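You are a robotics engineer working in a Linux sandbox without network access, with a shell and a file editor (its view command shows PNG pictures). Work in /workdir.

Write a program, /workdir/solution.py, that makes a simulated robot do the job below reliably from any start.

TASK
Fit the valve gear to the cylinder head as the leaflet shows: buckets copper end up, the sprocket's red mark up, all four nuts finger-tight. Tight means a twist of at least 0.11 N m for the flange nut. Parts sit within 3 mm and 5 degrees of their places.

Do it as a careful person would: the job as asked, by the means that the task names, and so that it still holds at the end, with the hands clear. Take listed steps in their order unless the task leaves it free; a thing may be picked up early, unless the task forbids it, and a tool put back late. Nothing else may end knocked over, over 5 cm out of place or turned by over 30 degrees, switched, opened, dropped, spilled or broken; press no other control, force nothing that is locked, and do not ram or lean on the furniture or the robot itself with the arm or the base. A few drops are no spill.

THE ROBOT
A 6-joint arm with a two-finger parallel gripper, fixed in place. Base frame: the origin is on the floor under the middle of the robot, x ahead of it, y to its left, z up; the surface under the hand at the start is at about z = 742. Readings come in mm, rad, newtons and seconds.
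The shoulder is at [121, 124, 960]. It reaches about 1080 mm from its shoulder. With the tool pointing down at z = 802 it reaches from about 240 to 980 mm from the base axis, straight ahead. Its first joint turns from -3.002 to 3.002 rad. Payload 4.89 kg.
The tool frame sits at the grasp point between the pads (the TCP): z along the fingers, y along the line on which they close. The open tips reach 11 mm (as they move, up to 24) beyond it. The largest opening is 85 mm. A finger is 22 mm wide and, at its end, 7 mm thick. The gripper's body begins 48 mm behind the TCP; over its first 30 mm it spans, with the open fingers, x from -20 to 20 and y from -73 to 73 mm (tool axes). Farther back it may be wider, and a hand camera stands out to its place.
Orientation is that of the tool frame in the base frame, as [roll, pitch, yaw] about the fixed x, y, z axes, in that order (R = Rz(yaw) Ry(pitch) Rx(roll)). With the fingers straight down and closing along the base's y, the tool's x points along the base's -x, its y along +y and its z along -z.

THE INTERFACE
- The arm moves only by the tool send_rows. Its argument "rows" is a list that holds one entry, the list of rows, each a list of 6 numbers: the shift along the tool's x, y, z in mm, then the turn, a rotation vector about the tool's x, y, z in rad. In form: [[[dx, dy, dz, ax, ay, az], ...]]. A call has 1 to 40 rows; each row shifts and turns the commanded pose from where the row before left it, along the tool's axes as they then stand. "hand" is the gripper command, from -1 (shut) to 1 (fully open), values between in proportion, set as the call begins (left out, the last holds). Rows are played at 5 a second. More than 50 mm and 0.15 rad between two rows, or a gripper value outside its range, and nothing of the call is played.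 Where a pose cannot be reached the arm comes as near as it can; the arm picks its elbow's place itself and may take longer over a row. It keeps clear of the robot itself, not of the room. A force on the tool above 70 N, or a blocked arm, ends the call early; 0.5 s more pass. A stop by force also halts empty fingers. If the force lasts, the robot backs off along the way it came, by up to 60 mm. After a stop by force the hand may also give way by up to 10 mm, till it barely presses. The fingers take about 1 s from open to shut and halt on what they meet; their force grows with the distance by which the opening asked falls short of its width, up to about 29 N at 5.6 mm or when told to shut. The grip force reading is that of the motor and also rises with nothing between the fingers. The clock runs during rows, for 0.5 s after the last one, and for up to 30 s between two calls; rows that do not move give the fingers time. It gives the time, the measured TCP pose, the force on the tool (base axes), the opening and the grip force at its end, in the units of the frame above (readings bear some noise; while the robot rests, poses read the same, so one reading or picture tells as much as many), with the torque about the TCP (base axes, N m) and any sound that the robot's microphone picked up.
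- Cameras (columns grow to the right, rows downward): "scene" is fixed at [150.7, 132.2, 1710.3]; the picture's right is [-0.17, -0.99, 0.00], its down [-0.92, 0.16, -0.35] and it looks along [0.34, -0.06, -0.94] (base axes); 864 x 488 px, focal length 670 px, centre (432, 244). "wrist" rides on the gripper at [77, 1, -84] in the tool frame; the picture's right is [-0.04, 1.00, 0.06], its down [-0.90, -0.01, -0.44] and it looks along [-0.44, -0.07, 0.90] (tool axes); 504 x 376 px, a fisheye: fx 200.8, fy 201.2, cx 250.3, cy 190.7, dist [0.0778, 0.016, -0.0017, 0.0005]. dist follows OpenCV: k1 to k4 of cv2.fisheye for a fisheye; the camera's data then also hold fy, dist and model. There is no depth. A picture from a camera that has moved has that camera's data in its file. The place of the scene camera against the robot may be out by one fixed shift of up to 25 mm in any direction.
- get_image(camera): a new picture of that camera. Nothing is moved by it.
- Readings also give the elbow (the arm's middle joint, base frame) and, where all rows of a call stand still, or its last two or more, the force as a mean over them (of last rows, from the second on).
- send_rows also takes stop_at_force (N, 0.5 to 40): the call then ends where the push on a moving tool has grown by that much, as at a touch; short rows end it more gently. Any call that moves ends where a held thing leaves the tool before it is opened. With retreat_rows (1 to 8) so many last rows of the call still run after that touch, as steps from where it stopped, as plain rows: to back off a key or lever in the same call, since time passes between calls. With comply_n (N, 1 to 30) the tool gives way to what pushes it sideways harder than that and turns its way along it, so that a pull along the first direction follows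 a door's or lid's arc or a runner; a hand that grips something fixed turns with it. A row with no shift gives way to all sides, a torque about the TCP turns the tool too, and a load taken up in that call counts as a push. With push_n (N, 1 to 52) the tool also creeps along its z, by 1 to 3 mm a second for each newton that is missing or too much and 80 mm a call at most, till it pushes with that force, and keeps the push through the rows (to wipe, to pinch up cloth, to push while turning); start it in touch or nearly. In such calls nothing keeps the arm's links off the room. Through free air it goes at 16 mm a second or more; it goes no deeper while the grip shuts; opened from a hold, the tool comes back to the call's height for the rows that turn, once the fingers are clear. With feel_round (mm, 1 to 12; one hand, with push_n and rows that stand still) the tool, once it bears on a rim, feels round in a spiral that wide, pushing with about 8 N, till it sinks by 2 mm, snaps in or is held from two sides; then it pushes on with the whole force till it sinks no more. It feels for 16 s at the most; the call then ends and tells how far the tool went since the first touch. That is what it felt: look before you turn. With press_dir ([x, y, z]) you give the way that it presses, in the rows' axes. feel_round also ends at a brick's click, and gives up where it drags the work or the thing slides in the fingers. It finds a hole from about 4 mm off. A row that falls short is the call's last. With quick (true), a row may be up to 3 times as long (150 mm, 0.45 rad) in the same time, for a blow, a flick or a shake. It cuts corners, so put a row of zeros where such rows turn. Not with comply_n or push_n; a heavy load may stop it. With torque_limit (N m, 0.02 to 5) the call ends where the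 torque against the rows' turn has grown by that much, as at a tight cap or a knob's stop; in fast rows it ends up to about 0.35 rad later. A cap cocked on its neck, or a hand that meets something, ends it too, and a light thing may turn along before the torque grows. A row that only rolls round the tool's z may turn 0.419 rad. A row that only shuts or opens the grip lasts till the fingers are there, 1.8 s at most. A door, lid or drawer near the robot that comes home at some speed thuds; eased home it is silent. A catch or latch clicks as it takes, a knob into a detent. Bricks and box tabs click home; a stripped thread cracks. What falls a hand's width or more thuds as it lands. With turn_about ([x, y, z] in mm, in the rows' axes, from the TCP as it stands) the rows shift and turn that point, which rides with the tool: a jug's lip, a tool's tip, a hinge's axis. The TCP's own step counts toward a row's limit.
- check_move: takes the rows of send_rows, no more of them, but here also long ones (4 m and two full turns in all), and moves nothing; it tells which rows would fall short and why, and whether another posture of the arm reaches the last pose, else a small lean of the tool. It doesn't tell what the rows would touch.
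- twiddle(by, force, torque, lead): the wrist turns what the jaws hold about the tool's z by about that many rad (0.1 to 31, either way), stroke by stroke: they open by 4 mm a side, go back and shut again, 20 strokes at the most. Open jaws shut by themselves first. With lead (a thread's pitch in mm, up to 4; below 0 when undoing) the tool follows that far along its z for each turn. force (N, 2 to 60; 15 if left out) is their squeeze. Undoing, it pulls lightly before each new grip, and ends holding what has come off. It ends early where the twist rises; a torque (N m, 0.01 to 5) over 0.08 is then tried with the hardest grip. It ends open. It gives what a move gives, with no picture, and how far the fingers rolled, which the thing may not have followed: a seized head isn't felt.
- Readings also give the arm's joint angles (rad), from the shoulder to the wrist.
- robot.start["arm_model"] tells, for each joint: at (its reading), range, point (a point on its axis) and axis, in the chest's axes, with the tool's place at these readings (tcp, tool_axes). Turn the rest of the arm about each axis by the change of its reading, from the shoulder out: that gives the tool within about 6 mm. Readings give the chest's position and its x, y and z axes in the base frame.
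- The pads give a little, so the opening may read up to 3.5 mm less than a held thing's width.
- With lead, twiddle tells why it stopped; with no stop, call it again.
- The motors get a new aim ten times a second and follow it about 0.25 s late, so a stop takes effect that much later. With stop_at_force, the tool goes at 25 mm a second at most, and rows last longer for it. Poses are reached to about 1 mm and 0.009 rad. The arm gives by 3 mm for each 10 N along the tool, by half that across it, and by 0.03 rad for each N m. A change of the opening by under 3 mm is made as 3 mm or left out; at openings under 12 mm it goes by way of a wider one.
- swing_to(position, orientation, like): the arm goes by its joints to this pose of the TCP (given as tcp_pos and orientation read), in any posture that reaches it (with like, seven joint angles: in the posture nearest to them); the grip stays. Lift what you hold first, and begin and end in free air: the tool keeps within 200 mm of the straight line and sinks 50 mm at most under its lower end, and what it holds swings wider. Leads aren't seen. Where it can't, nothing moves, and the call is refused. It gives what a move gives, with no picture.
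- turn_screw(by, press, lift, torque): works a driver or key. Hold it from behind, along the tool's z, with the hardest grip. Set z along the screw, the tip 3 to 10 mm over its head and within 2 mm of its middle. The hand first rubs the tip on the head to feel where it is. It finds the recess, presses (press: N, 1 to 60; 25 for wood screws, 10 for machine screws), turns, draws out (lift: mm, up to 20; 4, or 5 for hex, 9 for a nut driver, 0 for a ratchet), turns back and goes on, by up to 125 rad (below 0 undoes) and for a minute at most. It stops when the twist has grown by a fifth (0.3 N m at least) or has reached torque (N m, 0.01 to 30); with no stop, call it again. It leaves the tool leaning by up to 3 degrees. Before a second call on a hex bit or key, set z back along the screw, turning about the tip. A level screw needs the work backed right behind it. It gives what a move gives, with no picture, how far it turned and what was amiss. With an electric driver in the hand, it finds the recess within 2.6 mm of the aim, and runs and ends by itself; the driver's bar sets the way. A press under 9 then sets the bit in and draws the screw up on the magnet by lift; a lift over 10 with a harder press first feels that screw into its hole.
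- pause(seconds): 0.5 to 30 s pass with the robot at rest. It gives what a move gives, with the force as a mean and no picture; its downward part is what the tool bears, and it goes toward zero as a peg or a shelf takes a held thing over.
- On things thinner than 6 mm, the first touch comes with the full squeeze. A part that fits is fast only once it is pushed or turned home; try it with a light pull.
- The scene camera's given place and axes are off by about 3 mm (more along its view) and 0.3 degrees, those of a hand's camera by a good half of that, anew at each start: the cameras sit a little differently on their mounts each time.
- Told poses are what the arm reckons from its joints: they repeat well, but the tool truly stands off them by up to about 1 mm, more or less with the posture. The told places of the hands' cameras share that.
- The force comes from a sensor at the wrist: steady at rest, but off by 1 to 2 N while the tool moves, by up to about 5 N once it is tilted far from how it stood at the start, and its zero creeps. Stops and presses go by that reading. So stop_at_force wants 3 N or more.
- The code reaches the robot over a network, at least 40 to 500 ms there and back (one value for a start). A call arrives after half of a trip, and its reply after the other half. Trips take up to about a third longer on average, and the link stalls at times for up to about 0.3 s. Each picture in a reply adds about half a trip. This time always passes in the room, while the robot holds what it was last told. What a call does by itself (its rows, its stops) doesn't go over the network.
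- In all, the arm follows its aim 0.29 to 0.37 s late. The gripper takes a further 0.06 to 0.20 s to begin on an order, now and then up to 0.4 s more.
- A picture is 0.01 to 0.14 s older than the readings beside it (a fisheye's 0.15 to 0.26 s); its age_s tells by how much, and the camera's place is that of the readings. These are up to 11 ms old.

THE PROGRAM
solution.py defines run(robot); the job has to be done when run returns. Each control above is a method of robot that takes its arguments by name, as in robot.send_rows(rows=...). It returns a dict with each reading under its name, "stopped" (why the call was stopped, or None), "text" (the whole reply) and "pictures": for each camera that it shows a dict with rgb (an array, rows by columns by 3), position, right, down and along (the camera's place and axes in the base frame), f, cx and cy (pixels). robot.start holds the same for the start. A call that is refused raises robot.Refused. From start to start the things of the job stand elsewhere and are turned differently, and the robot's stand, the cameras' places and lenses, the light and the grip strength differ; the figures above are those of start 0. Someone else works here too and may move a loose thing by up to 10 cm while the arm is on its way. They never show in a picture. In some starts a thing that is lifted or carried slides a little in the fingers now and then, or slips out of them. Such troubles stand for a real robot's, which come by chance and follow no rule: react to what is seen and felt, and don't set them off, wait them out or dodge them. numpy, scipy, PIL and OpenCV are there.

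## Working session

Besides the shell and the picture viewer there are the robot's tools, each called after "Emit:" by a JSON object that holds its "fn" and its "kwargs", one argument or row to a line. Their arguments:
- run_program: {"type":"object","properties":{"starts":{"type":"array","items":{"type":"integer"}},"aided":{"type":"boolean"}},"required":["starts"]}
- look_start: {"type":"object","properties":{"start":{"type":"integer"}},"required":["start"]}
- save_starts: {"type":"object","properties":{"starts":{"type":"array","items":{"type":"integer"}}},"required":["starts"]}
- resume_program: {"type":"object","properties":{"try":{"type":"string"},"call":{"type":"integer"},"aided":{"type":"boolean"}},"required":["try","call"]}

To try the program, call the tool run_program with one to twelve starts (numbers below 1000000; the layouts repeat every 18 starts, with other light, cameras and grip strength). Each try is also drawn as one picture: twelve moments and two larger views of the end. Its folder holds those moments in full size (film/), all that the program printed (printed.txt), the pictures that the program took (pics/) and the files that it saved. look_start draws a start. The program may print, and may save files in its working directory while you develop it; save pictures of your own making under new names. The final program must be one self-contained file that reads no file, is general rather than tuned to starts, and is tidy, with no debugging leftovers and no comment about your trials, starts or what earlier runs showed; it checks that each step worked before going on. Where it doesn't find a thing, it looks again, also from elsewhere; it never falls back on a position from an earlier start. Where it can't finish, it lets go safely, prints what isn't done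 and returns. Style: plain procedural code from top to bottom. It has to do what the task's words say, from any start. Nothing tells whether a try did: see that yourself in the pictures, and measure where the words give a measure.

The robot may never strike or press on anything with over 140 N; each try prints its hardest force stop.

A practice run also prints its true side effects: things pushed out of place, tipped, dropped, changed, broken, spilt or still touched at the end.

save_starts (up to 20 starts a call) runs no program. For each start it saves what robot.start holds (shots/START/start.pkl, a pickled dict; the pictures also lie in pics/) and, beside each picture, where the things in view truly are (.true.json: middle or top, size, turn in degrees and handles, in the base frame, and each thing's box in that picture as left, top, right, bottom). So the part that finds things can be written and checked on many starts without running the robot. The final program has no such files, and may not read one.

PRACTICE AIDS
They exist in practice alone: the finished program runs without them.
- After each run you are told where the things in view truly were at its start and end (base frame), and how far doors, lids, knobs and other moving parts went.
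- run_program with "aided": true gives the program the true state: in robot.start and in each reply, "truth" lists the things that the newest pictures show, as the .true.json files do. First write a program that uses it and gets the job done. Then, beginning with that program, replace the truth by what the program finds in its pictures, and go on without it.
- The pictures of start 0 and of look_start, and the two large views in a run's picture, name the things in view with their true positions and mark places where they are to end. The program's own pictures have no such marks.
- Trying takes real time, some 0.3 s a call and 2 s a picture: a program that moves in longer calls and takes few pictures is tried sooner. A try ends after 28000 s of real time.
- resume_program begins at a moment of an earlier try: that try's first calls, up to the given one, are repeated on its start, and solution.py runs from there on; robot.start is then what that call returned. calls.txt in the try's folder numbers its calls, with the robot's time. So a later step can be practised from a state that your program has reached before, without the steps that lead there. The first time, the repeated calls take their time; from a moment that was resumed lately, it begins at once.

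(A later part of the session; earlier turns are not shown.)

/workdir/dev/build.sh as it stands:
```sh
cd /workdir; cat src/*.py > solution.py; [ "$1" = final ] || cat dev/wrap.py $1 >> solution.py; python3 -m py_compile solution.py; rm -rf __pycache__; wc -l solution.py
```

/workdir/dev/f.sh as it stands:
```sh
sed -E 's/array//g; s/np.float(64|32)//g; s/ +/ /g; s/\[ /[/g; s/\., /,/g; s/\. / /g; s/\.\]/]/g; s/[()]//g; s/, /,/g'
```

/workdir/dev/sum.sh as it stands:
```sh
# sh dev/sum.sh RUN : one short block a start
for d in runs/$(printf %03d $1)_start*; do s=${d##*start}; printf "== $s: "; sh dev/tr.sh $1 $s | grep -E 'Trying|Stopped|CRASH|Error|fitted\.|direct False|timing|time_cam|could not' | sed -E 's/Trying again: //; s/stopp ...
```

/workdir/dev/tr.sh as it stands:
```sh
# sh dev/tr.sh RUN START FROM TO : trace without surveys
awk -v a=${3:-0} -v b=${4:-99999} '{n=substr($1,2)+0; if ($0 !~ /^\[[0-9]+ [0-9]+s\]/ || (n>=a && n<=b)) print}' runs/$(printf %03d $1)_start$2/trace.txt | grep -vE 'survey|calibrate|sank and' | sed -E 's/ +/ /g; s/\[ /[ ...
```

Emit:
{"fn": "run_program", "kwargs": {
  "starts": [176,194,174,180,182,191]
}}

```text
start 176: the program ran to its end; ended at 1435 s after 385 calls; force stops 0; side effects: none; picture: runs/028_start176/film.png
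truly, at the start (base frame, mm): tappet bucket middle [466.0, -191.0, 752.0], turned -120.0 degrees; tappet bucket middle [223.0, -539.0, 752.0], turned 115.0 degrees; tappet bucket middle [528.0, -286.0, 752.0], turned -162.0 degrees; tappet bucket middle [452.0, -467.0, 752.0], turned -132.0 degrees; camshaft middle [211.0, -308.0, 757.0], turned 49.0 degrees; bearing cap middle [342.0, -588.0, 747.0], turned -10.0 degrees; bearing cap middle [189.0, -506.0, 747.0], turned -36.0 degrees; oil pipe middle [401.0, -201.0, 771.0], turned -136.0 degrees; flange nut middle [46.0, -513.0, 745.0], turned -60.0 degrees; flange nut middle [124.0, -423.0, 745.0], turned -145.0 degrees; flange nut middle [175.0, -593.0, 745.0], turned 52.0 degrees; flange nut middle [82.0, -483.0, 745.0], turned -115.0 degrees; large yellow gear middle [547.0, -193.0, 745.0], turned -150.0 degrees; pillar nut middle [660.0, -227.0, 745.0], turned -144.0 degrees; chain sprocket middle [656.0, -128.0, 746.0], turned -148.0 degrees; large red gear middle [544.0, -40.0, 745.0], turned -122.0 degrees
truly, at the end (base frame, mm): camshaft middle [347.0, -455.0, 812.0], turned -136.0 degrees; bearing cap middle [391.0, -413.0, 821.0], turned 44.0 degrees; bearing cap middle [319.0, -482.0, 821.0], turned 44.0 degrees; oil pipe middle [385.0, -479.0, 805.0], turned -136.0 degrees; flange nut middle [302.0, -465.0, 837.0], turned -22.0 degrees; flange nut middle [335.0, -499.0, 837.0], turned -89.0 degrees; flange nut middle [374.0, -395.0, 837.0], turned 97.0 degrees; flange nut middle [407.0, -430.0, 837.0], turned -67.0 degrees; valve gear leaflet middle [572.0, -603.0, 871.0], turned -139.0 degrees

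start 194: the program ran to its end; ended at 1306 s after 361 calls; force stops 0; side effects: none; picture: runs/028_start194/film.png
truly, at the start (base frame, mm): tappet bucket middle [466.0, -191.0, 747.0], turned -120.0 degrees; tappet bucket middle [223.0, -539.0, 747.0], turned 115.0 degrees; tappet bucket middle [528.0, -286.0, 747.0], turned -162.0 degrees; tappet bucket middle [452.0, -467.0, 747.0], turned -132.0 degrees; camshaft middle [211.0, -308.0, 753.0], turned 49.0 degrees; bearing cap middle [342.0, -588.0, 743.0], turned -10.0 degrees; bearing cap middle [189.0, -506.0, 743.0], turned -36.0 degrees; oil pipe middle [401.0, -201.0, 767.0], turned -136.0 degrees; flange nut middle [46.0, -513.0, 741.0], turned -60.0 degrees; flange nut middle [124.0, -423.0, 741.0], turned -145.0 degrees; flange nut middle [175.0, -593.0, 741.0], turned 52.0 degrees; flange nut middle [82.0, -483.0, 741.0], turned -115.0 degrees; valve gear leaflet middle [572.0, -603.0, 867.0], turned -139.0 degrees
truly, at the end (base frame, mm): tappet bucket middle [372.0, -430.0, 781.0], turned 55.0 degrees; tappet bucket middle [408.0, -395.0, 781.0], turned 106.0 degrees; tappet bucket middle [337.0, -465.0, 781.0], turned 141.0 degrees; camshaft middle [346.0, -456.0, 808.0], turned -136.0 degrees; bearing cap middle [391.0, -412.0, 817.0], turned 44.0 degrees; bearing cap middle [318.0, -482.0, 817.0], turned 44.0 degrees; oil pipe middle [385.0, -479.0, 801.0], turned -136.0 degrees; flange nut middle [407.0, -430.0, 833.0], turned -33.0 degrees; flange nut middle [302.0, -465.0, 833.0], turned -78.0 degrees; flange nut middle [374.0, -395.0, 833.0], turned 99.0 degrees; flange nut middle [335.0, -499.0, 833.0], turned -91.0 degrees; valve gear leaflet middle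 [572.0, -603.0, 867.0], turned -139.0 degrees

start 174: the program ran to its end; ended at 1504 s after 402 calls; force stops 0; side effects: none; picture: runs/028_start174/film.png
truly, at the start (base frame, mm): tappet bucket middle [603.0, -232.0, 751.0], turned -165.0 degrees; tappet bucket middle [211.0, -470.0, 751.0], turned 125.0 degrees; tappet bucket middle [523.0, -273.0, 751.0], turned -145.0 degrees; tappet bucket middle [375.0, -372.0, 751.0], turned -39.0 degrees; camshaft middle [647.0, -355.0, 757.0], turned -145.0 degrees; bearing cap middle [487.0, -502.0, 747.0], turned 113.0 degrees; bearing cap middle [327.0, -769.0, 747.0], turned 101.0 degrees; oil pipe middle [474.0, -214.0, 771.0], turned -139.0 degrees; flange nut middle [326.0, -417.0, 745.0], turned -126.0 degrees; flange nut middle [432.0, -553.0, 745.0], turned 23.0 degrees; flange nut middle [294.0, -528.0, 745.0], turned 133.0 degrees; flange nut middle [373.0, -600.0, 745.0], turned 55.0 degrees; filter cover middle [-54.0, -626.0, 773.0], turned -138.0 degrees; scrap tray middle [100.0, -654.0, 753.0], turned -117.0 degrees
truly, at the end (base frame, mm): tappet bucket middle [433.0, -441.0, 785.0], turned 94.0 degrees; tappet bucket middle [395.0, -474.0, 785.0], turned 79.0 degrees; tappet bucket middle [471.0, -408.0, 785.0], turned 123.0 degrees; tappet bucket middle [357.0, -506.0, 785.0], turned -130.0 degrees; camshaft middle [406.0, -464.0, 812.0], turned -139.0 degrees; bearing cap middle [376.0, -490.0, 821.0], turned 41.0 degrees; bearing cap middle [452.0, -424.0, 821.0], turned -138.0 degrees; oil pipe middle [443.0, -490.0, 805.0], turned 41.0 degrees; flange nut middle [436.0, -406.0, 837.0], turned -142.0 degrees; flange nut middle [468.0, -443.0, 837.0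], turned 178.0 degrees; flange nut middle [392.0, -508.0, 837.0], turned 28.0 degrees; flange nut middle [361.0, -472.0, 837.0], turned 81.0 degrees; valve gear leaflet middle [639.0, -617.0, 871.0], turned -143.0 degrees; scrap tray middle [100.0, -654.0, 753.0], turned -117.0 degrees

start 180: the program ran to its end; ended at 1414 s after 357 calls; force stops 0; side effects: none; picture: runs/028_start180/film.png
truly, at the start (base frame, mm): tappet bucket middle [509.0, 284.0, 762.0], turned -87.0 degrees; tappet bucket middle [339.0, 176.0, 762.0], turned 149.0 degrees; tappet bucket middle [642.0, 319.0, 762.0], turned 133.0 degrees; tappet bucket middle [405.0, 224.0, 762.0], turned -165.0 degrees; camshaft middle [260.0, 168.0, 767.0], turned -79.0 degrees; bearing cap middle [342.0, -166.0, 757.0], turned 178.0 degrees; bearing cap middle [533.0, -149.0, 757.0], turned -120.0 degrees; oil pipe middle [337.0, 257.0, 781.0], turned -84.0 degrees; flange nut middle [464.0, -211.0, 755.0], turned -178.0 degrees; flange nut middle [382.0, 32.0, 755.0], turned 95.0 degrees; flange nut middle [519.0, -83.0, 755.0], turned 90.0 degrees; flange nut middle [360.0, -50.0, 755.0], turned 104.0 degrees; valve gear leaflet middle [758.0, 54.0, 881.0], turned -100.0 degrees; large yellow gear middle [428.0, 395.0, 755.0], turned -53.0 degrees; pillar nut middle [523.0, 446.0, 755.0], turned -48.0 degrees
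truly, at the end (base frame, mm): tappet bucket middle [494.0, 142.0, 796.0], turned 169.0 degrees; tappet bucket middle [504.0, 43.0, 796.0], turned 83.0 degrees; camshaft middle [502.0, 57.0, 822.0], turned -84.0 degrees; bearing cap middle [505.0, 17.0, 831.0], turned -84.0 degrees; bearing cap middle [496.0, 117.0, 831.0], turned -84.0 degrees; oil pipe middle [545.0, 72.0, 815.0], turned 95.0 degrees; flange nut middle [530.0, 20.0, 847.0], turned -160.0 degrees; flange nut middle [472.0, 115.0, 847.0], turned 89.0 degrees; flange nut middle [520.0, 119.0, 847.0], turned 3.0 degrees; flange nut middle [482.0, 15.0, 847.0], turned 148.0 degrees; valve gear leaflet middle [758.0, 54.0, 881.0], turned -100.0 degrees

start 182: the program ran to its end; ended at 1657 s after 367 calls; force stops 0; side effects: none; picture: runs/028_start182/film.png
truly, at the start (base frame, mm): tappet bucket middle [485.0, -223.0, 745.0], turned 45.0 degrees; tappet bucket middle [399.0, -334.0, 745.0], turned -99.0 degrees; tappet bucket middle [627.0, -433.0, 745.0], turned -95.0 degrees; tappet bucket middle [514.0, -377.0, 745.0], turned -119.0 degrees; camshaft middle [180.0, -456.0, 750.0], turned 57.0 degrees; bearing cap middle [449.0, -617.0, 740.0], turned 147.0 degrees; bearing cap middle [139.0, -600.0, 740.0], turned 104.0 degrees; oil pipe middle [439.0, -274.0, 764.0], turned -142.0 degrees; flange nut middle [140.0, -654.0, 738.0], turned -75.0 degrees; flange nut middle [164.0, -689.0, 738.0], turned 116.0 degrees; flange nut middle [249.0, -595.0, 738.0], turned 0.0 degrees; flange nut middle [265.0, -687.0, 738.0], turned -104.0 degrees; filter cover middle [-56.0, -707.0, 766.0], turned -117.0 degrees; scrap tray middle [91.0, -741.0, 746.0], turned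 -141.0 degrees
truly, at the end (base frame, mm): camshaft middle [359.0, -521.0, 805.0], turned -142.0 degrees; bearing cap middle [407.0, -483.0, 814.0], turned -142.0 degrees; bearing cap middle [329.0, -546.0, 814.0], turned -142.0 degrees; oil pipe middle [395.0, -549.0, 798.0], turned 38.0 degrees; flange nut middle [392.0, -465.0, 830.0], turned -22.0 degrees; flange nut middle [343.0, -564.0, 830.0], turned 167.0 degrees; flange nut middle [313.0, -527.0, 830.0], turned -81.0 degrees; flange nut middle [422.0, -503.0, 830.0], turned -89.0 degrees; valve gear leaflet middle [545.0, -735.0, 864.0], turned -132.0 degrees; scrap tray middle [91.0, -741.0, 746.0], turned -141.0 degrees

start 191: the program ran to its end; ended at 1391 s after 340 calls; force stops 0; side effects: none; picture: runs/028_start191/film.png
truly, at the start (base frame, mm): tappet bucket middle [439.0, -267.0, 757.0], turned -41.0 degrees; tappet bucket middle [351.0, -308.0, 757.0], turned 3.0 degrees; tappet bucket middle [631.0, -483.0, 757.0], turned 34.0 degrees; tappet bucket middle [540.0, -329.0, 757.0], turned 49.0 degrees; camshaft middle [263.0, -432.0, 762.0], turned -120.0 degrees; bearing cap middle [367.0, -686.0, 752.0], turned -94.0 degrees; bearing cap middle [243.0, -623.0, 752.0], turned -11.0 degrees; oil pipe middle [505.0, -257.0, 776.0], turned -137.0 degrees; flange nut middle [319.0, -569.0, 750.0], turned -12.0 degrees; flange nut middle [383.0, -444.0, 750.0], turned -172.0 degrees; flange nut middle [542.0, -367.0, 750.0], turned -52.0 degrees; flange nut middle [303.0, -691.0, 750.0], turned 173.0 degrees; filter cover middle [8.0, -736.0, 778.0], turned -100.0 degrees; scrap tray middle [142.0, -752.0, 758.0], turned -177.0 degrees; sealing collar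 middle [-92.0, -743.0, 748.0], turned -129.0 degrees
truly, at the end (base frame, mm): tappet bucket middle [508.0, -452.0, 791.0], turned -73.0 degrees; camshaft middle [444.0, -510.0, 817.0], turned -137.0 degrees; bearing cap middle [490.0, -469.0, 826.0], turned -137.0 degrees; bearing cap middle [416.0, -536.0, 826.0], turned 43.0 degrees; oil pipe middle [482.0, -535.0, 810.0], turned 42.0 degrees; flange nut middle [399.0, -519.0, 842.0], turned -80.0 degrees; flange nut middle [473.0, -451.0, 842.0], turned -176.0 degrees; flange nut middle [432.0, -554.0, 842.0], turned -66.0 degrees; flange nut middle [506.0, -486.0, 842.0], turned -169.0 degrees; valve gear leaflet middle [579.0, -744.0, 876.0], turned -137.0 degrees
```

```bash
cd /workdir && sh dev/sum.sh 28 900 | sed 's/time_camshaft //g'; grep -h -E 'plan camshaft|pick camshaft|held_now camshaft' runs/028_start176/trace.txt runs/028_start194/trace.txt | sh dev/f.sh
```

```text
== 174: [182] roll -0.4 [203] plan cap 8 w 66 room 6.6 [389] roll -0.2 [401] fitted. 

== 176: [85] bucket is not where it was [220] roll 0.2 [372] roll 0.3 [384] fitted. 

== 180: [201] roll -0.4 [344] roll -1.5 [356] fitted. 

== 182: [204] roll -0.0 [354] roll 0.1 [366] fitted. 

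== 191: [177] roll -0.3 [327] roll -0.1 [339] fitted. 

== 194: [195] roll -0.7 [348] roll -0.5 [360] fitted. 

[184 399s] plan camshaft direct True cost 115 w 27.03475647714813 take [-5.9 -198.6 -16.3 -0 0.1 -1.5] give [25 -2.3 38 0 0 1.6] room 5.8
[195 418s] pick camshaft at [17.6 -198.7 -34 ] held [-24.72 -1.95 16.28] gap 28.0
[197 426s] held_now camshaft d [0.2 -0.35 0.22] turn [0 -0.1 -0.1]
[160 328s] plan camshaft direct True cost 115 w 27.10132394052615 take [-5.7 -198.6 -16.8 -0 0.1 -1.5] give [25 -2.3 38 0 0 1.6] room 6.0
[169 344s] pick camshaft at [18.3 -199 -34.1] held [-24.52 -2.39 15.44] gap 28.2
[171 351s] held_now camshaft d [0.29 -0.1 -0.05] turn [-0 0 -0.1]
```

```bash
cd /workdir && sh dev/build.sh final && cp solution.py final_029.py && grep -n -E 'print\(|open\(|pickle|truth|import |sleep' solution.py
```

```text
1484 solution.py
7:from types import SimpleNamespace
9:import cv2
10:import numpy as np
11:from numpy.linalg import inv, norm
12:from scipy.spatial import cKDTree
13:from scipy.spatial.transform import Rotation
1446:            print(f"Trying again: {trouble}")
1477:        print("The valve gear is fitted.")
1480:        print(f"Stopped: {trouble}. Not fitted: {', '.join(undone) or 'nothing'}.")
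1484:        print(f"The hand could not be drawn back: {trouble}")
```

Emit:
{"fn": "run_program", "kwargs": {
  "starts": [200,201,202,203,204,205,206,207,208,209,210,211]
}}

```text
start 200: the program ran to its end; ended at 2147 s after 676 calls; force stops 0; side effects: none; picture: runs/029_start200/film.png
truly, at the start (base frame, mm): tappet bucket middle [485.0, -223.0, 751.0], turned 45.0 degrees; tappet bucket middle [399.0, -334.0, 751.0], turned -99.0 degrees; tappet bucket middle [628.0, -433.0, 751.0], turned -95.0 degrees; tappet bucket middle [514.0, -376.0, 751.0], turned -119.0 degrees; camshaft middle [180.0, -456.0, 756.0], turned 57.0 degrees; bearing cap middle [450.0, -617.0, 747.0], turned 147.0 degrees; bearing cap middle [139.0, -600.0, 747.0], turned 104.0 degrees; oil pipe middle [439.0, -274.0, 771.0], turned -142.0 degrees; flange nut middle [140.0, -654.0, 745.0], turned -75.0 degrees; flange nut middle [165.0, -689.0, 745.0], turned 116.0 degrees; flange nut middle [249.0, -595.0, 745.0], turned 0.0 degrees; flange nut middle [265.0, -687.0, 745.0], turned -104.0 degrees; large yellow gear middle [619.0, -300.0, 745.0], turned -173.0 degrees; large red gear middle [567.0, -111.0, 745.0], turned -119.0 degrees; pillar nut middle [697.0, -350.0, 745.0], turned -163.0 degrees; chain sprocket middle [698.0, -250.0, 745.0], turned -94.0 degrees
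truly, at the end (base frame, mm): tappet bucket middle [309.0, -561.0, 785.0], turned -21.0 degrees; camshaft middle [359.0, -522.0, 811.0], turned -142.0 degrees; bearing cap middle [328.0, -545.0, 821.0], turned -143.0 degrees; bearing cap middle [407.0, -483.0, 821.0], turned -142.0 degrees; oil pipe middle [394.0, -549.0, 805.0], turned -142.0 degrees; flange nut middle [422.0, -503.0, 837.0], turned -37.0 degrees; flange nut middle [392.0, -465.0, 837.0], turned 151.0 degrees; flange nut middle [314.0, -526.0, 837.0], turned -84.0 degrees; flange nut middle [343.0, -564.0, 837.0], turned -97.0 degrees; valve gear leaflet middle [546.0, -735.0, 870.0], turned -132.0 degrees; scrap tray middle [92.0, -740.0, 753.0], turned -141.0 degrees
Trying again: stopped in row 10: the held thing left the tool; the commanded pose is now the measured one
Trying again: stopped in row 6: the held thing left the tool; the commanded pose is now the measured one
Trying again: stopped in row 5: the held thing left the tool; the commanded pose is now the measured one
Trying again: stopped in row 6: the held thing left the tool; the commanded pose is now the measured one
The valve gear is fitted.

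start 201: the program ran to its end; ended at 1389 s after 384 calls; force stops 0; side effects: none; picture: runs/029_start201/film.png
truly, at the start (base frame, mm): tappet bucket middle [466.0, -115.0, 761.0], turned -116.0 degrees; tappet bucket middle [351.0, -239.0, 761.0], turned -73.0 degrees; tappet bucket middle [568.0, -366.0, 761.0], turned 44.0 degrees; tappet bucket middle [520.0, -319.0, 761.0], turned 145.0 degrees; camshaft middle [192.0, -294.0, 769.0], turned -154.0 degrees; bearing cap middle [236.0, -490.0, 756.0], turned -119.0 degrees; bearing cap middle [167.0, -596.0, 756.0], turned -3.0 degrees; oil pipe middle [414.0, -165.0, 780.0], turned -138.0 degrees; flange nut middle [257.0, -388.0, 754.0], turned 82.0 degrees; flange nut middle [395.0, -496.0, 754.0], turned 151.0 degrees; flange nut middle [85.0, -488.0, 754.0], turned -157.0 degrees; flange nut middle [270.0, -603.0, 754.0], turned -172.0 degrees; valve gear leaflet middle [495.0, -618.0, 880.0], turned -143.0 degrees; large yellow gear middle [615.0, -164.0, 754.0], turned -113.0 degrees; pillar nut middle [673.0, -204.0, 754.0], turned -96.0 degrees; large red gear middle [544.0, -63.0, 754.0], turned -139.0 degrees
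truly, at the end (base frame, mm): tappet bucket middle [304.0, -460.0, 795.0], turned 138.0 degrees; tappet bucket middle [378.0, -393.0, 795.0], turned 53.0 degrees; camshaft middle [352.0, -417.0, 821.0], turned -138.0 degrees; bearing cap middle [323.0, -444.0, 830.0], turned -138.0 degrees; bearing cap middle [397.0, -377.0, 830.0], turned 42.0 degrees; oil pipe middle [390.0, -443.0, 814.0], turned 42.0 degrees; flange nut middle [307.0, -426.0, 846.0], turned 78.0 degrees; flange nut middle [381.0, -359.0, 846.0], turned -46.0 degrees; flange nut middle [339.0, -462.0, 846.0], turned -92.0 degrees; flange nut middle [413.0, -394.0, 846.0], turned -150.0 degrees; valve gear leaflet middle [495.0, -618.0, 880.0], turned -143.0 degrees
The valve gear is fitted.

start 202: the program ran to its end; ended at 1331 s after 390 calls; force stops 0; side effects: none; picture: runs/029_start202/film.png
truly, at the start (base frame, mm): tappet bucket middle [680.0, -273.0, 760.0], turned -174.0 degrees; tappet bucket middle [380.0, -365.0, 760.0], turned -113.0 degrees; tappet bucket middle [556.0, -197.0, 760.0], turned -159.0 degrees; tappet bucket middle [493.0, -212.0, 760.0], turned -146.0 degrees; camshaft middle [399.0, -251.0, 781.0], turned -128.0 degrees; bearing cap middle [652.0, -376.0, 755.0], turned -16.0 degrees; bearing cap middle [393.0, -499.0, 755.0], turned 74.0 degrees; oil pipe middle [525.0, -106.0, 779.0], turned -128.0 degrees; flange nut middle [335.0, -386.0, 753.0], turned 36.0 degrees; flange nut middle [491.0, -255.0, 753.0], turned 62.0 degrees; flange nut middle [293.0, -382.0, 753.0], turned 32.0 degrees; flange nut middle [559.0, -432.0, 753.0], turned -36.0 degrees; large red gear middle [667.0, 18.0, 753.0], turned -98.0 degrees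; large yellow gear middle [637.0, -89.0, 753.0], turned -72.0 degrees; large blue gear middle [723.0, 103.0, 753.0], turned -145.0 degrees; chain sprocket middle [766.0, -19.0, 754.0], turned -112.0 degrees
truly, at the end (base frame, mm): tappet bucket middle [528.0, -337.0, 794.0], turned 96.0 degrees; tappet bucket middle [559.0, -297.0, 794.0], turned 176.0 degrees; tappet bucket middle [498.0, -376.0, 794.0], turned 97.0 degrees; tappet bucket middle [467.0, -416.0, 794.0], turned 140.0 degrees; camshaft middle [506.0, -366.0, 820.0], turned -128.0 degrees; bearing cap middle [544.0, -317.0, 829.0], turned 52.0 degrees; bearing cap middle [483.0, -396.0, 829.0], turned 53.0 degrees; oil pipe middle [548.0, -384.0, 813.0], turned 52.0 degrees; flange nut middle [563.0, -332.0, 845.0], turned 39.0 degrees; flange nut middle [501.0, -411.0, 845.0], turned 60.0 degrees; flange nut middle [463.0, -381.0, 845.0], turned 74.0 degrees; flange nut middle [525.0, -303.0, 845.0], turned 112.0 degrees; valve gear leaflet middle [700.0, -530.0, 879.0], turned -129.0 degrees; scrap tray middle [326.0, -663.0, 761.0], turned -119.0 degrees
Trying again: the nut is not where it was
The valve gear is fitted.

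start 203: the program ran to its end; ended at 1352 s after 388 calls; force stops 0; side effects: none; picture: runs/029_start203/film.png
truly, at the start (base frame, mm): tappet bucket middle [637.0, -282.0, 752.0], turned -50.0 degrees; tappet bucket middle [407.0, -423.0, 752.0], turned 19.0 degrees; tappet bucket middle [766.0, -258.0, 752.0], turned 178.0 degrees; tappet bucket middle [677.0, -448.0, 752.0], turned 156.0 degrees; camshaft middle [410.0, -324.0, 773.0], turned -128.0 degrees; bearing cap middle [363.0, -547.0, 748.0], turned 38.0 degrees; bearing cap middle [555.0, -569.0, 748.0], turned 27.0 degrees; oil pipe middle [537.0, -181.0, 772.0], turned -128.0 degrees; flange nut middle [330.0, -500.0, 746.0], turned 89.0 degrees; flange nut middle [405.0, -522.0, 746.0], turned -49.0 degrees; flange nut middle [495.0, -298.0, 746.0], turned -121.0 degrees; flange nut middle [316.0, -420.0, 746.0], turned -61.0 degrees; large red gear middle [631.0, -38.0, 746.0], turned -88.0 degrees; large yellow gear middle [734.0, -171.0, 746.0], turned -118.0 degrees
truly, at the end (base frame, mm): camshaft middle [516.0, -440.0, 812.0], turned -128.0 degrees; bearing cap middle [492.0, -470.0, 822.0], turned 52.0 degrees; bearing cap middle [555.0, -392.0, 822.0], turned 52.0 degrees; oil pipe middle [558.0, -458.0, 806.0], turned 52.0 degrees; flange nut middle [511.0, -485.0, 838.0], turned 99.0 degrees; flange nut middle [473.0, -456.0, 838.0], turned -134.0 degrees; flange nut middle [573.0, -407.0, 838.0], turned -119.0 degrees; flange nut middle [536.0, -377.0, 838.0], turned -34.0 degrees; valve gear leaflet middle [729.0, -618.0, 871.0], turned -121.0 degrees; scrap tray middle [293.0, -693.0, 754.0], turned -151.0 degrees
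Trying again: the bucket is not where it was
The valve gear is fitted.

start 204: the program ran to its end; ended at 2138 s after 669 calls; force stops 0; side effects: none; picture: runs/029_start204/film.png
truly, at the start (base frame, mm): tappet bucket middle [78.0, 602.0, 758.0], turned -82.0 degrees; tappet bucket middle [144.0, 412.0, 758.0], turned 90.0 degrees; tappet bucket middle [161.0, 668.0, 758.0], turned -119.0 degrees; tappet bucket middle [64.0, 555.0, 758.0], turned 76.0 degrees; camshaft middle [137.0, 348.0, 778.0], turned -42.0 degrees; bearing cap middle [258.0, 229.0, 753.0], turned 37.0 degrees; bearing cap middle [383.0, 213.0, 753.0], turned -104.0 degrees; oil pipe middle [1.0, 483.0, 777.0], turned -42.0 degrees; flange nut middle [259.0, 146.0, 751.0], turned -78.0 degrees; flange nut middle [234.0, 359.0, 751.0], turned 56.0 degrees; flange nut middle [350.0, 519.0, 751.0], turned 81.0 degrees; flange nut middle [403.0, 352.0, 751.0], turned -36.0 degrees; scrap tray middle [499.0, 259.0, 759.0], turned 18.0 degrees; filter cover middle [474.0, 75.0, 779.0], turned -12.0 degrees; valve gear leaflet middle [465.0, 587.0, 877.0], turned -44.0 degrees; filter leaflet middle [832.0, 227.0, 877.0], turned -77.0 degrees
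truly, at the end (base frame, mm): tappet bucket middle [231.0, 472.0, 792.0], turned -22.0 degrees; tappet bucket middle [306.0, 406.0, 792.0], turned -1.0 degrees; tappet bucket middle [269.0, 438.0, 792.0], turned 15.0 degrees; tappet bucket middle [194.0, 505.0, 792.0], turned 137.0 degrees; camshaft middle [258.0, 448.0, 818.0], turned -42.0 degrees; bearing cap middle [212.0, 489.0, 827.0], turned 139.0 degrees; bearing cap middle [287.0, 422.0, 827.0], turned -42.0 degrees; oil pipe middle [280.0, 488.0, 811.0], turned -42.0 degrees; flange nut middle [271.0, 404.0, 843.0], turned -47.0 degrees; flange nut middle [303.0, 440.0, 843.0], turned 63.0 degrees; flange nut middle [229.0, 506.0, 843.0], turned 81.0 degrees; flange nut middle [197.0, 471.0, 843.0], turned -12.0 degrees; valve gear leaflet middle [465.0, 587.0, 877.0], turned -44.0 degrees; scrap tray middle [499.0, 259.0, 759.0], turned 18.0 degrees
Trying again: the bucket is not where it was
Trying again: stopped in row 5: the held thing left the tool; the commanded pose is now the measured one
Trying again: stopped in row 7: the held thing left the tool; the commanded pose is now the measured one
The valve gear is fitted.

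start 205: the program ran to its end; ended at 1454 s after 390 calls; force stops 0; side effects: none; picture: runs/029_start205/film.png
truly, at the start (base frame, mm): tappet bucket middle [484.0, -74.0, 757.0], turned 111.0 degrees; tappet bucket middle [660.0, -209.0, 757.0], turned 174.0 degrees; tappet bucket middle [597.0, -132.0, 757.0], turned 173.0 degrees; tappet bucket middle [705.0, -179.0, 757.0], turned -118.0 degrees; camshaft middle [426.0, -203.0, 778.0], turned -132.0 degrees; bearing cap middle [411.0, -488.0, 753.0], turned 176.0 degrees; bearing cap middle [254.0, -389.0, 753.0], turned -33.0 degrees; oil pipe middle [561.0, -67.0, 777.0], turned -132.0 degrees; flange nut middle [315.0, -280.0, 751.0], turned -71.0 degrees; flange nut middle [442.0, -274.0, 751.0], turned -115.0 degrees; flange nut middle [340.0, -324.0, 751.0], turned -124.0 degrees; flange nut middle [650.0, -323.0, 751.0], turned 57.0 degrees
truly, at the end (base frame, mm): tappet bucket middle [582.0, -261.0, 791.0], turned -121.0 degrees; tappet bucket middle [515.0, -335.0, 791.0], turned 127.0 degrees; camshaft middle [525.0, -324.0, 817.0], turned -132.0 degrees; bearing cap middle [499.0, -353.0, 827.0], turned -133.0 degrees; bearing cap middle [565.0, -279.0, 827.0], turned 48.0 degrees; oil pipe middle [566.0, -345.0, 811.0], turned 48.0 degrees; flange nut middle [583.0, -295.0, 843.0], turned -47.0 degrees; flange nut middle [517.0, -369.0, 843.0], turned -140.0 degrees; flange nut middle [548.0, -263.0, 843.0], turned -89.0 degrees; flange nut middle [481.0, -337.0, 843.0], turned 72.0 degrees; valve gear leaflet middle [738.0, -440.0, 876.0], turned -135.0 degrees; scrap tray middle [303.0, -572.0, 759.0], turned -131.0 degrees
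Trying again: the cap is not where it was
The valve gear is fitted.

start 206: the program ran to its end; ended at 2211 s after 661 calls; force stops 0; side effects: none; picture: runs/029_start206/film.png
truly, at the start (base frame, mm): tappet bucket middle [481.0, -308.0, 756.0], turned 110.0 degrees; tappet bucket middle [359.0, -381.0, 756.0], turned -173.0 degrees; tappet bucket middle [627.0, -275.0, 756.0], turned 31.0 degrees; tappet bucket middle [568.0, -368.0, 756.0], turned -82.0 degrees; camshaft middle [299.0, -338.0, 777.0], turned -130.0 degrees; bearing cap middle [107.0, -591.0, 751.0], turned -106.0 degrees; bearing cap middle [238.0, -546.0, 751.0], turned -136.0 degrees; oil pipe middle [430.0, -198.0, 775.0], turned -130.0 degrees; flange nut middle [253.0, -484.0, 749.0], turned -19.0 degrees; flange nut middle [120.0, -508.0, 749.0], turned -126.0 degrees; flange nut middle [274.0, -676.0, 749.0], turned -133.0 degrees; flange nut middle [403.0, -588.0, 749.0], turned -100.0 degrees; large yellow gear middle [557.0, -125.0, 749.0], turned -176.0 degrees; large red gear middle [510.0, -37.0, 749.0], turned -119.0 degrees; pillar nut middle [708.0, -205.0, 749.0], turned -102.0 degrees; chain sprocket middle [683.0, -107.0, 750.0], turned -78.0 degrees
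truly, at the end (base frame, mm): tappet bucket middle [361.0, -505.0, 790.0], turned 96.0 degrees; tappet bucket middle [425.0, -429.0, 790.0], turned -164.0 degrees; camshaft middle [402.0, -456.0, 816.0], turned -130.0 degrees; bearing cap middle [441.0, -410.0, 825.0], turned -130.0 degrees; bearing cap middle [376.0, -486.0, 825.0], turned -130.0 degrees; oil pipe middle [442.0, -477.0, 809.0], turned -130.0 degrees; flange nut middle [395.0, -502.0, 841.0], turned -19.0 degrees; flange nut middle [423.0, -394.0, 841.0], turned -72.0 degrees; flange nut middle [359.0, -471.0, 841.0], turned -89.0 degrees; flange nut middle [460.0, -425.0, 841.0], turned 69.0 degrees; valve gear leaflet middle [617.0, -605.0, 875.0], turned -128.0 degrees
Trying again: no bucket is to be seen
Trying again: no bucket is to be seen
The valve gear is fitted.

start 207: the program ran to its end; ended at 1351 s after 332 calls; force stops 0; side effects: none; picture: runs/029_start207/film.png
truly, at the start (base frame, mm): tappet bucket middle [523.0, -122.0, 751.0], turned -168.0 degrees; tappet bucket middle [426.0, -183.0, 751.0], turned -56.0 degrees; tappet bucket middle [745.0, -129.0, 751.0], turned 76.0 degrees; tappet bucket middle [663.0, -231.0, 751.0], turned -164.0 degrees; camshaft middle [363.0, -156.0, 772.0], turned -131.0 degrees; bearing cap middle [331.0, -410.0, 747.0], turned -150.0 degrees; bearing cap middle [222.0, -307.0, 747.0], turned -35.0 degrees; oil pipe middle [497.0, -20.0, 771.0], turned -131.0 degrees; flange nut middle [549.0, -327.0, 745.0], turned 43.0 degrees; flange nut middle [320.0, -457.0, 745.0], turned 155.0 degrees; flange nut middle [165.0, -448.0, 745.0], turned 85.0 degrees; flange nut middle [404.0, -404.0, 745.0], turned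 -71.0 degrees; valve gear leaflet middle [702.0, -409.0, 870.0], turned -124.0 degrees; large yellow gear middle [642.0, 10.0, 745.0], turned -109.0 degrees; scrap tray middle [263.0, -549.0, 753.0], turned -124.0 degrees
truly, at the end (base frame, mm): tappet bucket middle [421.0, -325.0, 785.0], turned -33.0 degrees; tappet bucket middle [488.0, -250.0, 785.0], turned 89.0 degrees; camshaft middle [463.0, -278.0, 811.0], turned -131.0 degrees; bearing cap middle [438.0, -307.0, 821.0], turned -131.0 degrees; bearing cap middle [504.0, -232.0, 821.0], turned 48.0 degrees; oil pipe middle [504.0, -297.0, 805.0], turned 49.0 degrees; flange nut middle [522.0, -247.0, 837.0], turned 178.0 degrees; flange nut middle [486.0, -216.0, 837.0], turned -164.0 degrees; flange nut middle [456.0, -322.0, 837.0], turned 116.0 degrees; flange nut middle [420.0, -291.0, 837.0], turned 164.0 degrees; valve gear leaflet middle [702.0, -409.0, 870.0], turned -124.0 degrees; scrap tray middle [263.0, -549.0, 753.0], turned -124.0 degrees
The valve gear is fitted.

start 208: the program ran to its end; ended at 1487 s after 349 calls; force stops 0; side effects: none; picture: runs/029_start208/film.png
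truly, at the start (base frame, mm): tappet bucket middle [550.0, -77.0, 754.0], turned 127.0 degrees; tappet bucket middle [605.0, -201.0, 754.0], turned -147.0 degrees; tappet bucket middle [691.0, -190.0, 754.0], turned -83.0 degrees; tappet bucket middle [505.0, -196.0, 754.0], turned -28.0 degrees; camshaft middle [447.0, -86.0, 759.0], turned 45.0 degrees; bearing cap middle [364.0, -515.0, 750.0], turned -55.0 degrees; bearing cap middle [251.0, -445.0, 750.0], turned 29.0 degrees; oil pipe middle [486.0, -121.0, 774.0], turned -133.0 degrees; flange nut middle [259.0, -343.0, 748.0], turned -45.0 degrees; flange nut middle [143.0, -481.0, 748.0], turned -144.0 degrees; flange nut middle [346.0, -378.0, 748.0], turned -37.0 degrees; flange nut middle [197.0, -375.0, 748.0], turned -99.0 degrees; valve gear leaflet middle [614.0, -520.0, 873.0], turned -141.0 degrees
truly, at the end (base frame, mm): tappet bucket middle [505.0, -315.0, 788.0], turned 8.0 degrees; tappet bucket middle [436.0, -388.0, 788.0], turned 105.0 degrees; camshaft middle [446.0, -378.0, 814.0], turned -133.0 degrees; bearing cap middle [487.0, -333.0, 824.0], turned 48.0 degrees; bearing cap middle [419.0, -406.0, 824.0], turned 48.0 degrees; oil pipe middle [486.0, -399.0, 808.0], turned 47.0 degrees; flange nut middle [470.0, -317.0, 840.0], turned -20.0 degrees; flange nut middle [437.0, -423.0, 840.0], turned -86.0 degrees; flange nut middle [402.0, -390.0, 840.0], turned -43.0 degrees; flange nut middle [505.0, -349.0, 840.0], turned -70.0 degrees; valve gear leaflet middle [614.0, -520.0, 873.0], turned -141.0 degrees; scrap tray middle [209.0, -618.0, 756.0], turned -148.0 degrees
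The valve gear is fitted.

start 209: the program ran to its end; ended at 1249 s after 333 calls; force stops 0; side effects: none; picture: runs/029_start209/film.png
truly, at the start (base frame, mm): tappet bucket middle [439.0, -267.0, 749.0], turned -41.0 degrees; tappet bucket middle [351.0, -308.0, 749.0], turned 3.0 degrees; tappet bucket middle [631.0, -483.0, 749.0], turned 34.0 degrees; tappet bucket middle [540.0, -329.0, 749.0], turned 49.0 degrees; camshaft middle [263.0, -432.0, 754.0], turned -120.0 degrees; bearing cap middle [367.0, -686.0, 744.0], turned -94.0 degrees; bearing cap middle [243.0, -623.0, 744.0], turned -11.0 degrees; oil pipe middle [505.0, -257.0, 768.0], turned -137.0 degrees; flange nut middle [319.0, -569.0, 742.0], turned -12.0 degrees; flange nut middle [383.0, -444.0, 742.0], turned -172.0 degrees; flange nut middle [542.0, -367.0, 742.0], turned -52.0 degrees; flange nut middle [303.0, -691.0, 742.0], turned 173.0 degrees; filter cover middle [8.0, -736.0, 770.0], turned -100.0 degrees; scrap tray middle [142.0, -752.0, 750.0], turned -177.0 degrees; sealing collar middle [-92.0, -743.0, 740.0], turned -129.0 degrees; clogged cartridge middle [-123.0, -844.0, 765.0], turned -139.0 degrees
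truly, at the end (base frame, mm): camshaft middle [444.0, -510.0, 809.0], turned -137.0 degrees; bearing cap middle [489.0, -469.0, 818.0], turned -137.0 degrees; bearing cap middle [415.0, -536.0, 818.0], turned 43.0 degrees; oil pipe middle [483.0, -536.0, 802.0], turned 43.0 degrees; flange nut middle [432.0, -554.0, 834.0], turned -91.0 degrees; flange nut middle [506.0, -486.0, 834.0], turned 174.0 degrees; flange nut middle [399.0, -519.0, 834.0], turned -58.0 degrees; flange nut middle [473.0, -451.0, 834.0], turned -160.0 degrees; valve gear leaflet middle [579.0, -744.0, 868.0], turned -137.0 degrees
The valve gear is fitted.

start 210: the program ran to its end; ended at 1567 s after 389 calls; force stops 0; side effects: none; picture: runs/029_start210/film.png
truly, at the start (base frame, mm): tappet bucket middle [603.0, -231.0, 752.0], turned -165.0 degrees; tappet bucket middle [211.0, -470.0, 752.0], turned 125.0 degrees; tappet bucket middle [523.0, -273.0, 752.0], turned -145.0 degrees; tappet bucket middle [375.0, -372.0, 752.0], turned -39.0 degrees; camshaft middle [647.0, -355.0, 757.0], turned -145.0 degrees; bearing cap middle [487.0, -502.0, 747.0], turned 113.0 degrees; bearing cap middle [327.0, -769.0, 747.0], turned 101.0 degrees; oil pipe middle [474.0, -214.0, 771.0], turned -139.0 degrees; flange nut middle [326.0, -417.0, 745.0], turned -126.0 degrees; flange nut middle [432.0, -553.0, 745.0], turned 23.0 degrees; flange nut middle [294.0, -528.0, 745.0], turned 133.0 degrees; flange nut middle [373.0, -600.0, 745.0], turned 55.0 degrees; valve gear leaflet middle [640.0, -616.0, 871.0], turned -143.0 degrees
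truly, at the end (base frame, mm): tappet bucket middle [434.0, -441.0, 786.0], turned 92.0 degrees; tappet bucket middle [358.0, -506.0, 786.0], turned 78.0 degrees; tappet bucket middle [471.0, -408.0, 786.0], turned 120.0 degrees; tappet bucket middle [396.0, -473.0, 786.0], turned -128.0 degrees; camshaft middle [405.0, -465.0, 812.0], turned -139.0 degrees; bearing cap middle [376.0, -489.0, 821.0], turned 42.0 degrees; bearing cap middle [452.0, -425.0, 821.0], turned -140.0 degrees; oil pipe middle [444.0, -490.0, 805.0], turned 41.0 degrees; flange nut middle [436.0, -406.0, 837.0], turned -146.0 degrees; flange nut middle [468.0, -443.0, 837.0], turned 28.0 degrees; flange nut middle [361.0, -472.0, 837.0], turned -148.0 degrees; flange nut middle [392.0, -508.0, 837.0], turned 88.0 degrees; valve gear leaflet middle [640.0, -616.0, 871.0], turned -143.0 degrees; scrap tray middle [101.0, -654.0, 753.0], turned -117.0 degrees
The valve gear is fitted.

start 211: the program ran to its end; ended at 1320 s after 323 calls; force stops 0; side effects: none; picture: runs/029_start211/film.png
truly, at the start (base frame, mm): tappet bucket middle [574.0, -297.0, 755.0], turned -60.0 degrees; tappet bucket middle [483.0, -174.0, 755.0], turned 161.0 degrees; tappet bucket middle [554.0, -350.0, 755.0], turned 67.0 degrees; tappet bucket middle [437.0, -201.0, 755.0], turned -153.0 degrees; camshaft middle [314.0, -246.0, 775.0], turned -134.0 degrees; bearing cap middle [262.0, -434.0, 750.0], turned -76.0 degrees; bearing cap middle [347.0, -300.0, 750.0], turned 138.0 degrees; oil pipe middle [453.0, -114.0, 774.0], turned -134.0 degrees; flange nut middle [185.0, -432.0, 748.0], turned -86.0 degrees; flange nut middle [250.0, -394.0, 748.0], turned 150.0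 degrees; flange nut middle [202.0, -390.0, 748.0], turned 154.0 degrees; flange nut middle [295.0, -605.0, 748.0], turned -59.0 degrees; large red gear middle [563.0, 64.0, 748.0], turned -143.0 degrees; large blue gear middle [628.0, 114.0, 748.0], turned -170.0 degrees; large yellow gear middle [559.0, -40.0, 748.0], turned -153.0 degrees; chain sprocket middle [690.0, -45.0, 749.0], turned -134.0 degrees
truly, at the end (base frame, mm): tappet bucket middle [434.0, -344.0, 789.0], turned -140.0 degrees; tappet bucket middle [468.0, -308.0, 789.0], turned -37.0 degrees; camshaft middle [409.0, -370.0, 815.0], turned -134.0 degrees; bearing cap middle [451.0, -327.0, 824.0], turned -133.0 degrees; bearing cap middle [382.0, -398.0, 824.0], turned -133.0 degrees; oil pipe middle [449.0, -392.0, 808.0], turned 46.0 degrees; flange nut middle [364.0, -382.0, 840.0], turned -44.0 degrees; flange nut middle [399.0, -415.0, 840.0], turned 157.0 degrees; flange nut middle [468.0, -343.0, 840.0], turned -172.0 degrees; flange nut middle [434.0, -310.0, 840.0], turned -19.0 degrees; valve gear leaflet middle [562.0, -592.0, 874.0], turned -125.0 degrees
The valve gear is fitted.
```

```bash
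cd /workdir && for d in runs/029_start*; do printf "${d##*start}: "; sed -E 's/Trying again: //; s/stopped in row [0-9]+: the held thing left.*/DROP/' $d/printed.txt | tr '\n' '|' | cut -c1-500; echo; done
```

```text
200: DROP|DROP|DROP|DROP|The valve gear is fitted.|

201: The valve gear is fitted.|

202: the nut is not where it was|The valve gear is fitted.|

203: the bucket is not where it was|The valve gear is fitted.|

204: the bucket is not where it was|DROP|DROP|The valve gear is fitted.|

205: the cap is not where it was|The valve gear is fitted.|

206: no bucket is to be seen|no bucket is to be seen|The valve gear is fitted.|

207: The valve gear is fitted.|

208: The valve gear is fitted.|

209: The valve gear is fitted.|

210: The valve gear is fitted.|

211: The valve gear is fitted.|
```

```bash
cd /workdir && cmp solution.py final_029.py; ls runs/029_start206 runs/029_start206/film | head -30 | tr '\n' ' '; ls runs/029_start206/pics | head -40 | tr '\n' ' '; cat runs/029_start206/pics/$(ls runs/029_start206/pics | grep json | sed -n 12p) | cut -c1-600; head -5 runs/029_start206/calls.txt | cut -c1-200
```

```text
runs/029_start206: calls.txt film film.png pics printed.txt solution.py  runs/029_start206/film: 00_0s.png 01_57s.png 02_106s.png 03_184s.png 04_298s.png 05_464s.png 06_642s.png 07_903s.png 08_1129s.png 09_1444s.png 10_1806s.png 11_2211s.png 000_scene.json 000_scene.png 000_wrist.json 000_wrist.png 002_wrist.json 002_wrist.png 006_wrist.json 006_wrist.png 008_wrist.json 008_wrist.png 011_wrist.json 011_wrist.png 013_wrist.json 013_wrist.png 016_wrist.json 016_wrist.png 018_wrist.json 018_wrist.png 021_wrist.json 021_wrist.png 029_wrist.json 029_wrist.png 032_wrist.json 032_wrist.png 034_wrist.json 034_wrist.png 037_wrist.json 037_wrist.png 039_wrist.json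 039_wrist.png 042_wrist.json 042_wrist.png 044_wrist.json 044_wrist.png 047_wrist.json 047_wrist.png 049_wrist.json 049_wrist.png 053_wrist.json 053_wrist.png {"position": [108.5, -572.5, 1021.2], "right": [0.6816, 0.7309, -0.035], "down": [0.6435, -0.576, 0.5042], "along": [0.3484, -0.3663, -0.8628], "f": 200.7, "cx": 251.8, "cy": 176.7, "fy": 201.2, "dist": [0.0897, 0.0158, 0.0005, 0.0006], "model": "fisheye", "age_s": 0.166}
1 4.1 s send_rows
2 4.4 s get_image
3 6.5 s send_rows
4 8.5 s send_rows
5 8.8 s get_image
```

```bash
cd /workdir && cmp solution.py final_029.py && echo same; wc -l solution.py; ls runs | grep '^029'; ls runs/029_start206; ls runs/029_start206/film; ls runs/029_start206/pics | tail -8; cat runs/029_start206/printed.txt
```

```text
same
1484 solution.py
029_start200
029_start201
029_start202
029_start203
029_start204
029_start205
029_start206
029_start207
029_start208
029_start209
029_start210
029_start211
calls.txt
film
film.png
pics
printed.txt
solution.py
00_0s.png
01_57s.png
02_106s.png
03_184s.png
04_298s.png
05_464s.png
06_642s.png
07_903s.png
08_1129s.png
09_1444s.png
10_1806s.png
11_2211s.png
718_wrist.json
718_wrist.png
720_wrist.json
720_wrist.png
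722_wrist.json
722_wrist.png
724_wrist.json
724_wrist.png
Trying again: no bucket is to be seen
Trying again: no bucket is to be seen
The valve gear is fitted.
```

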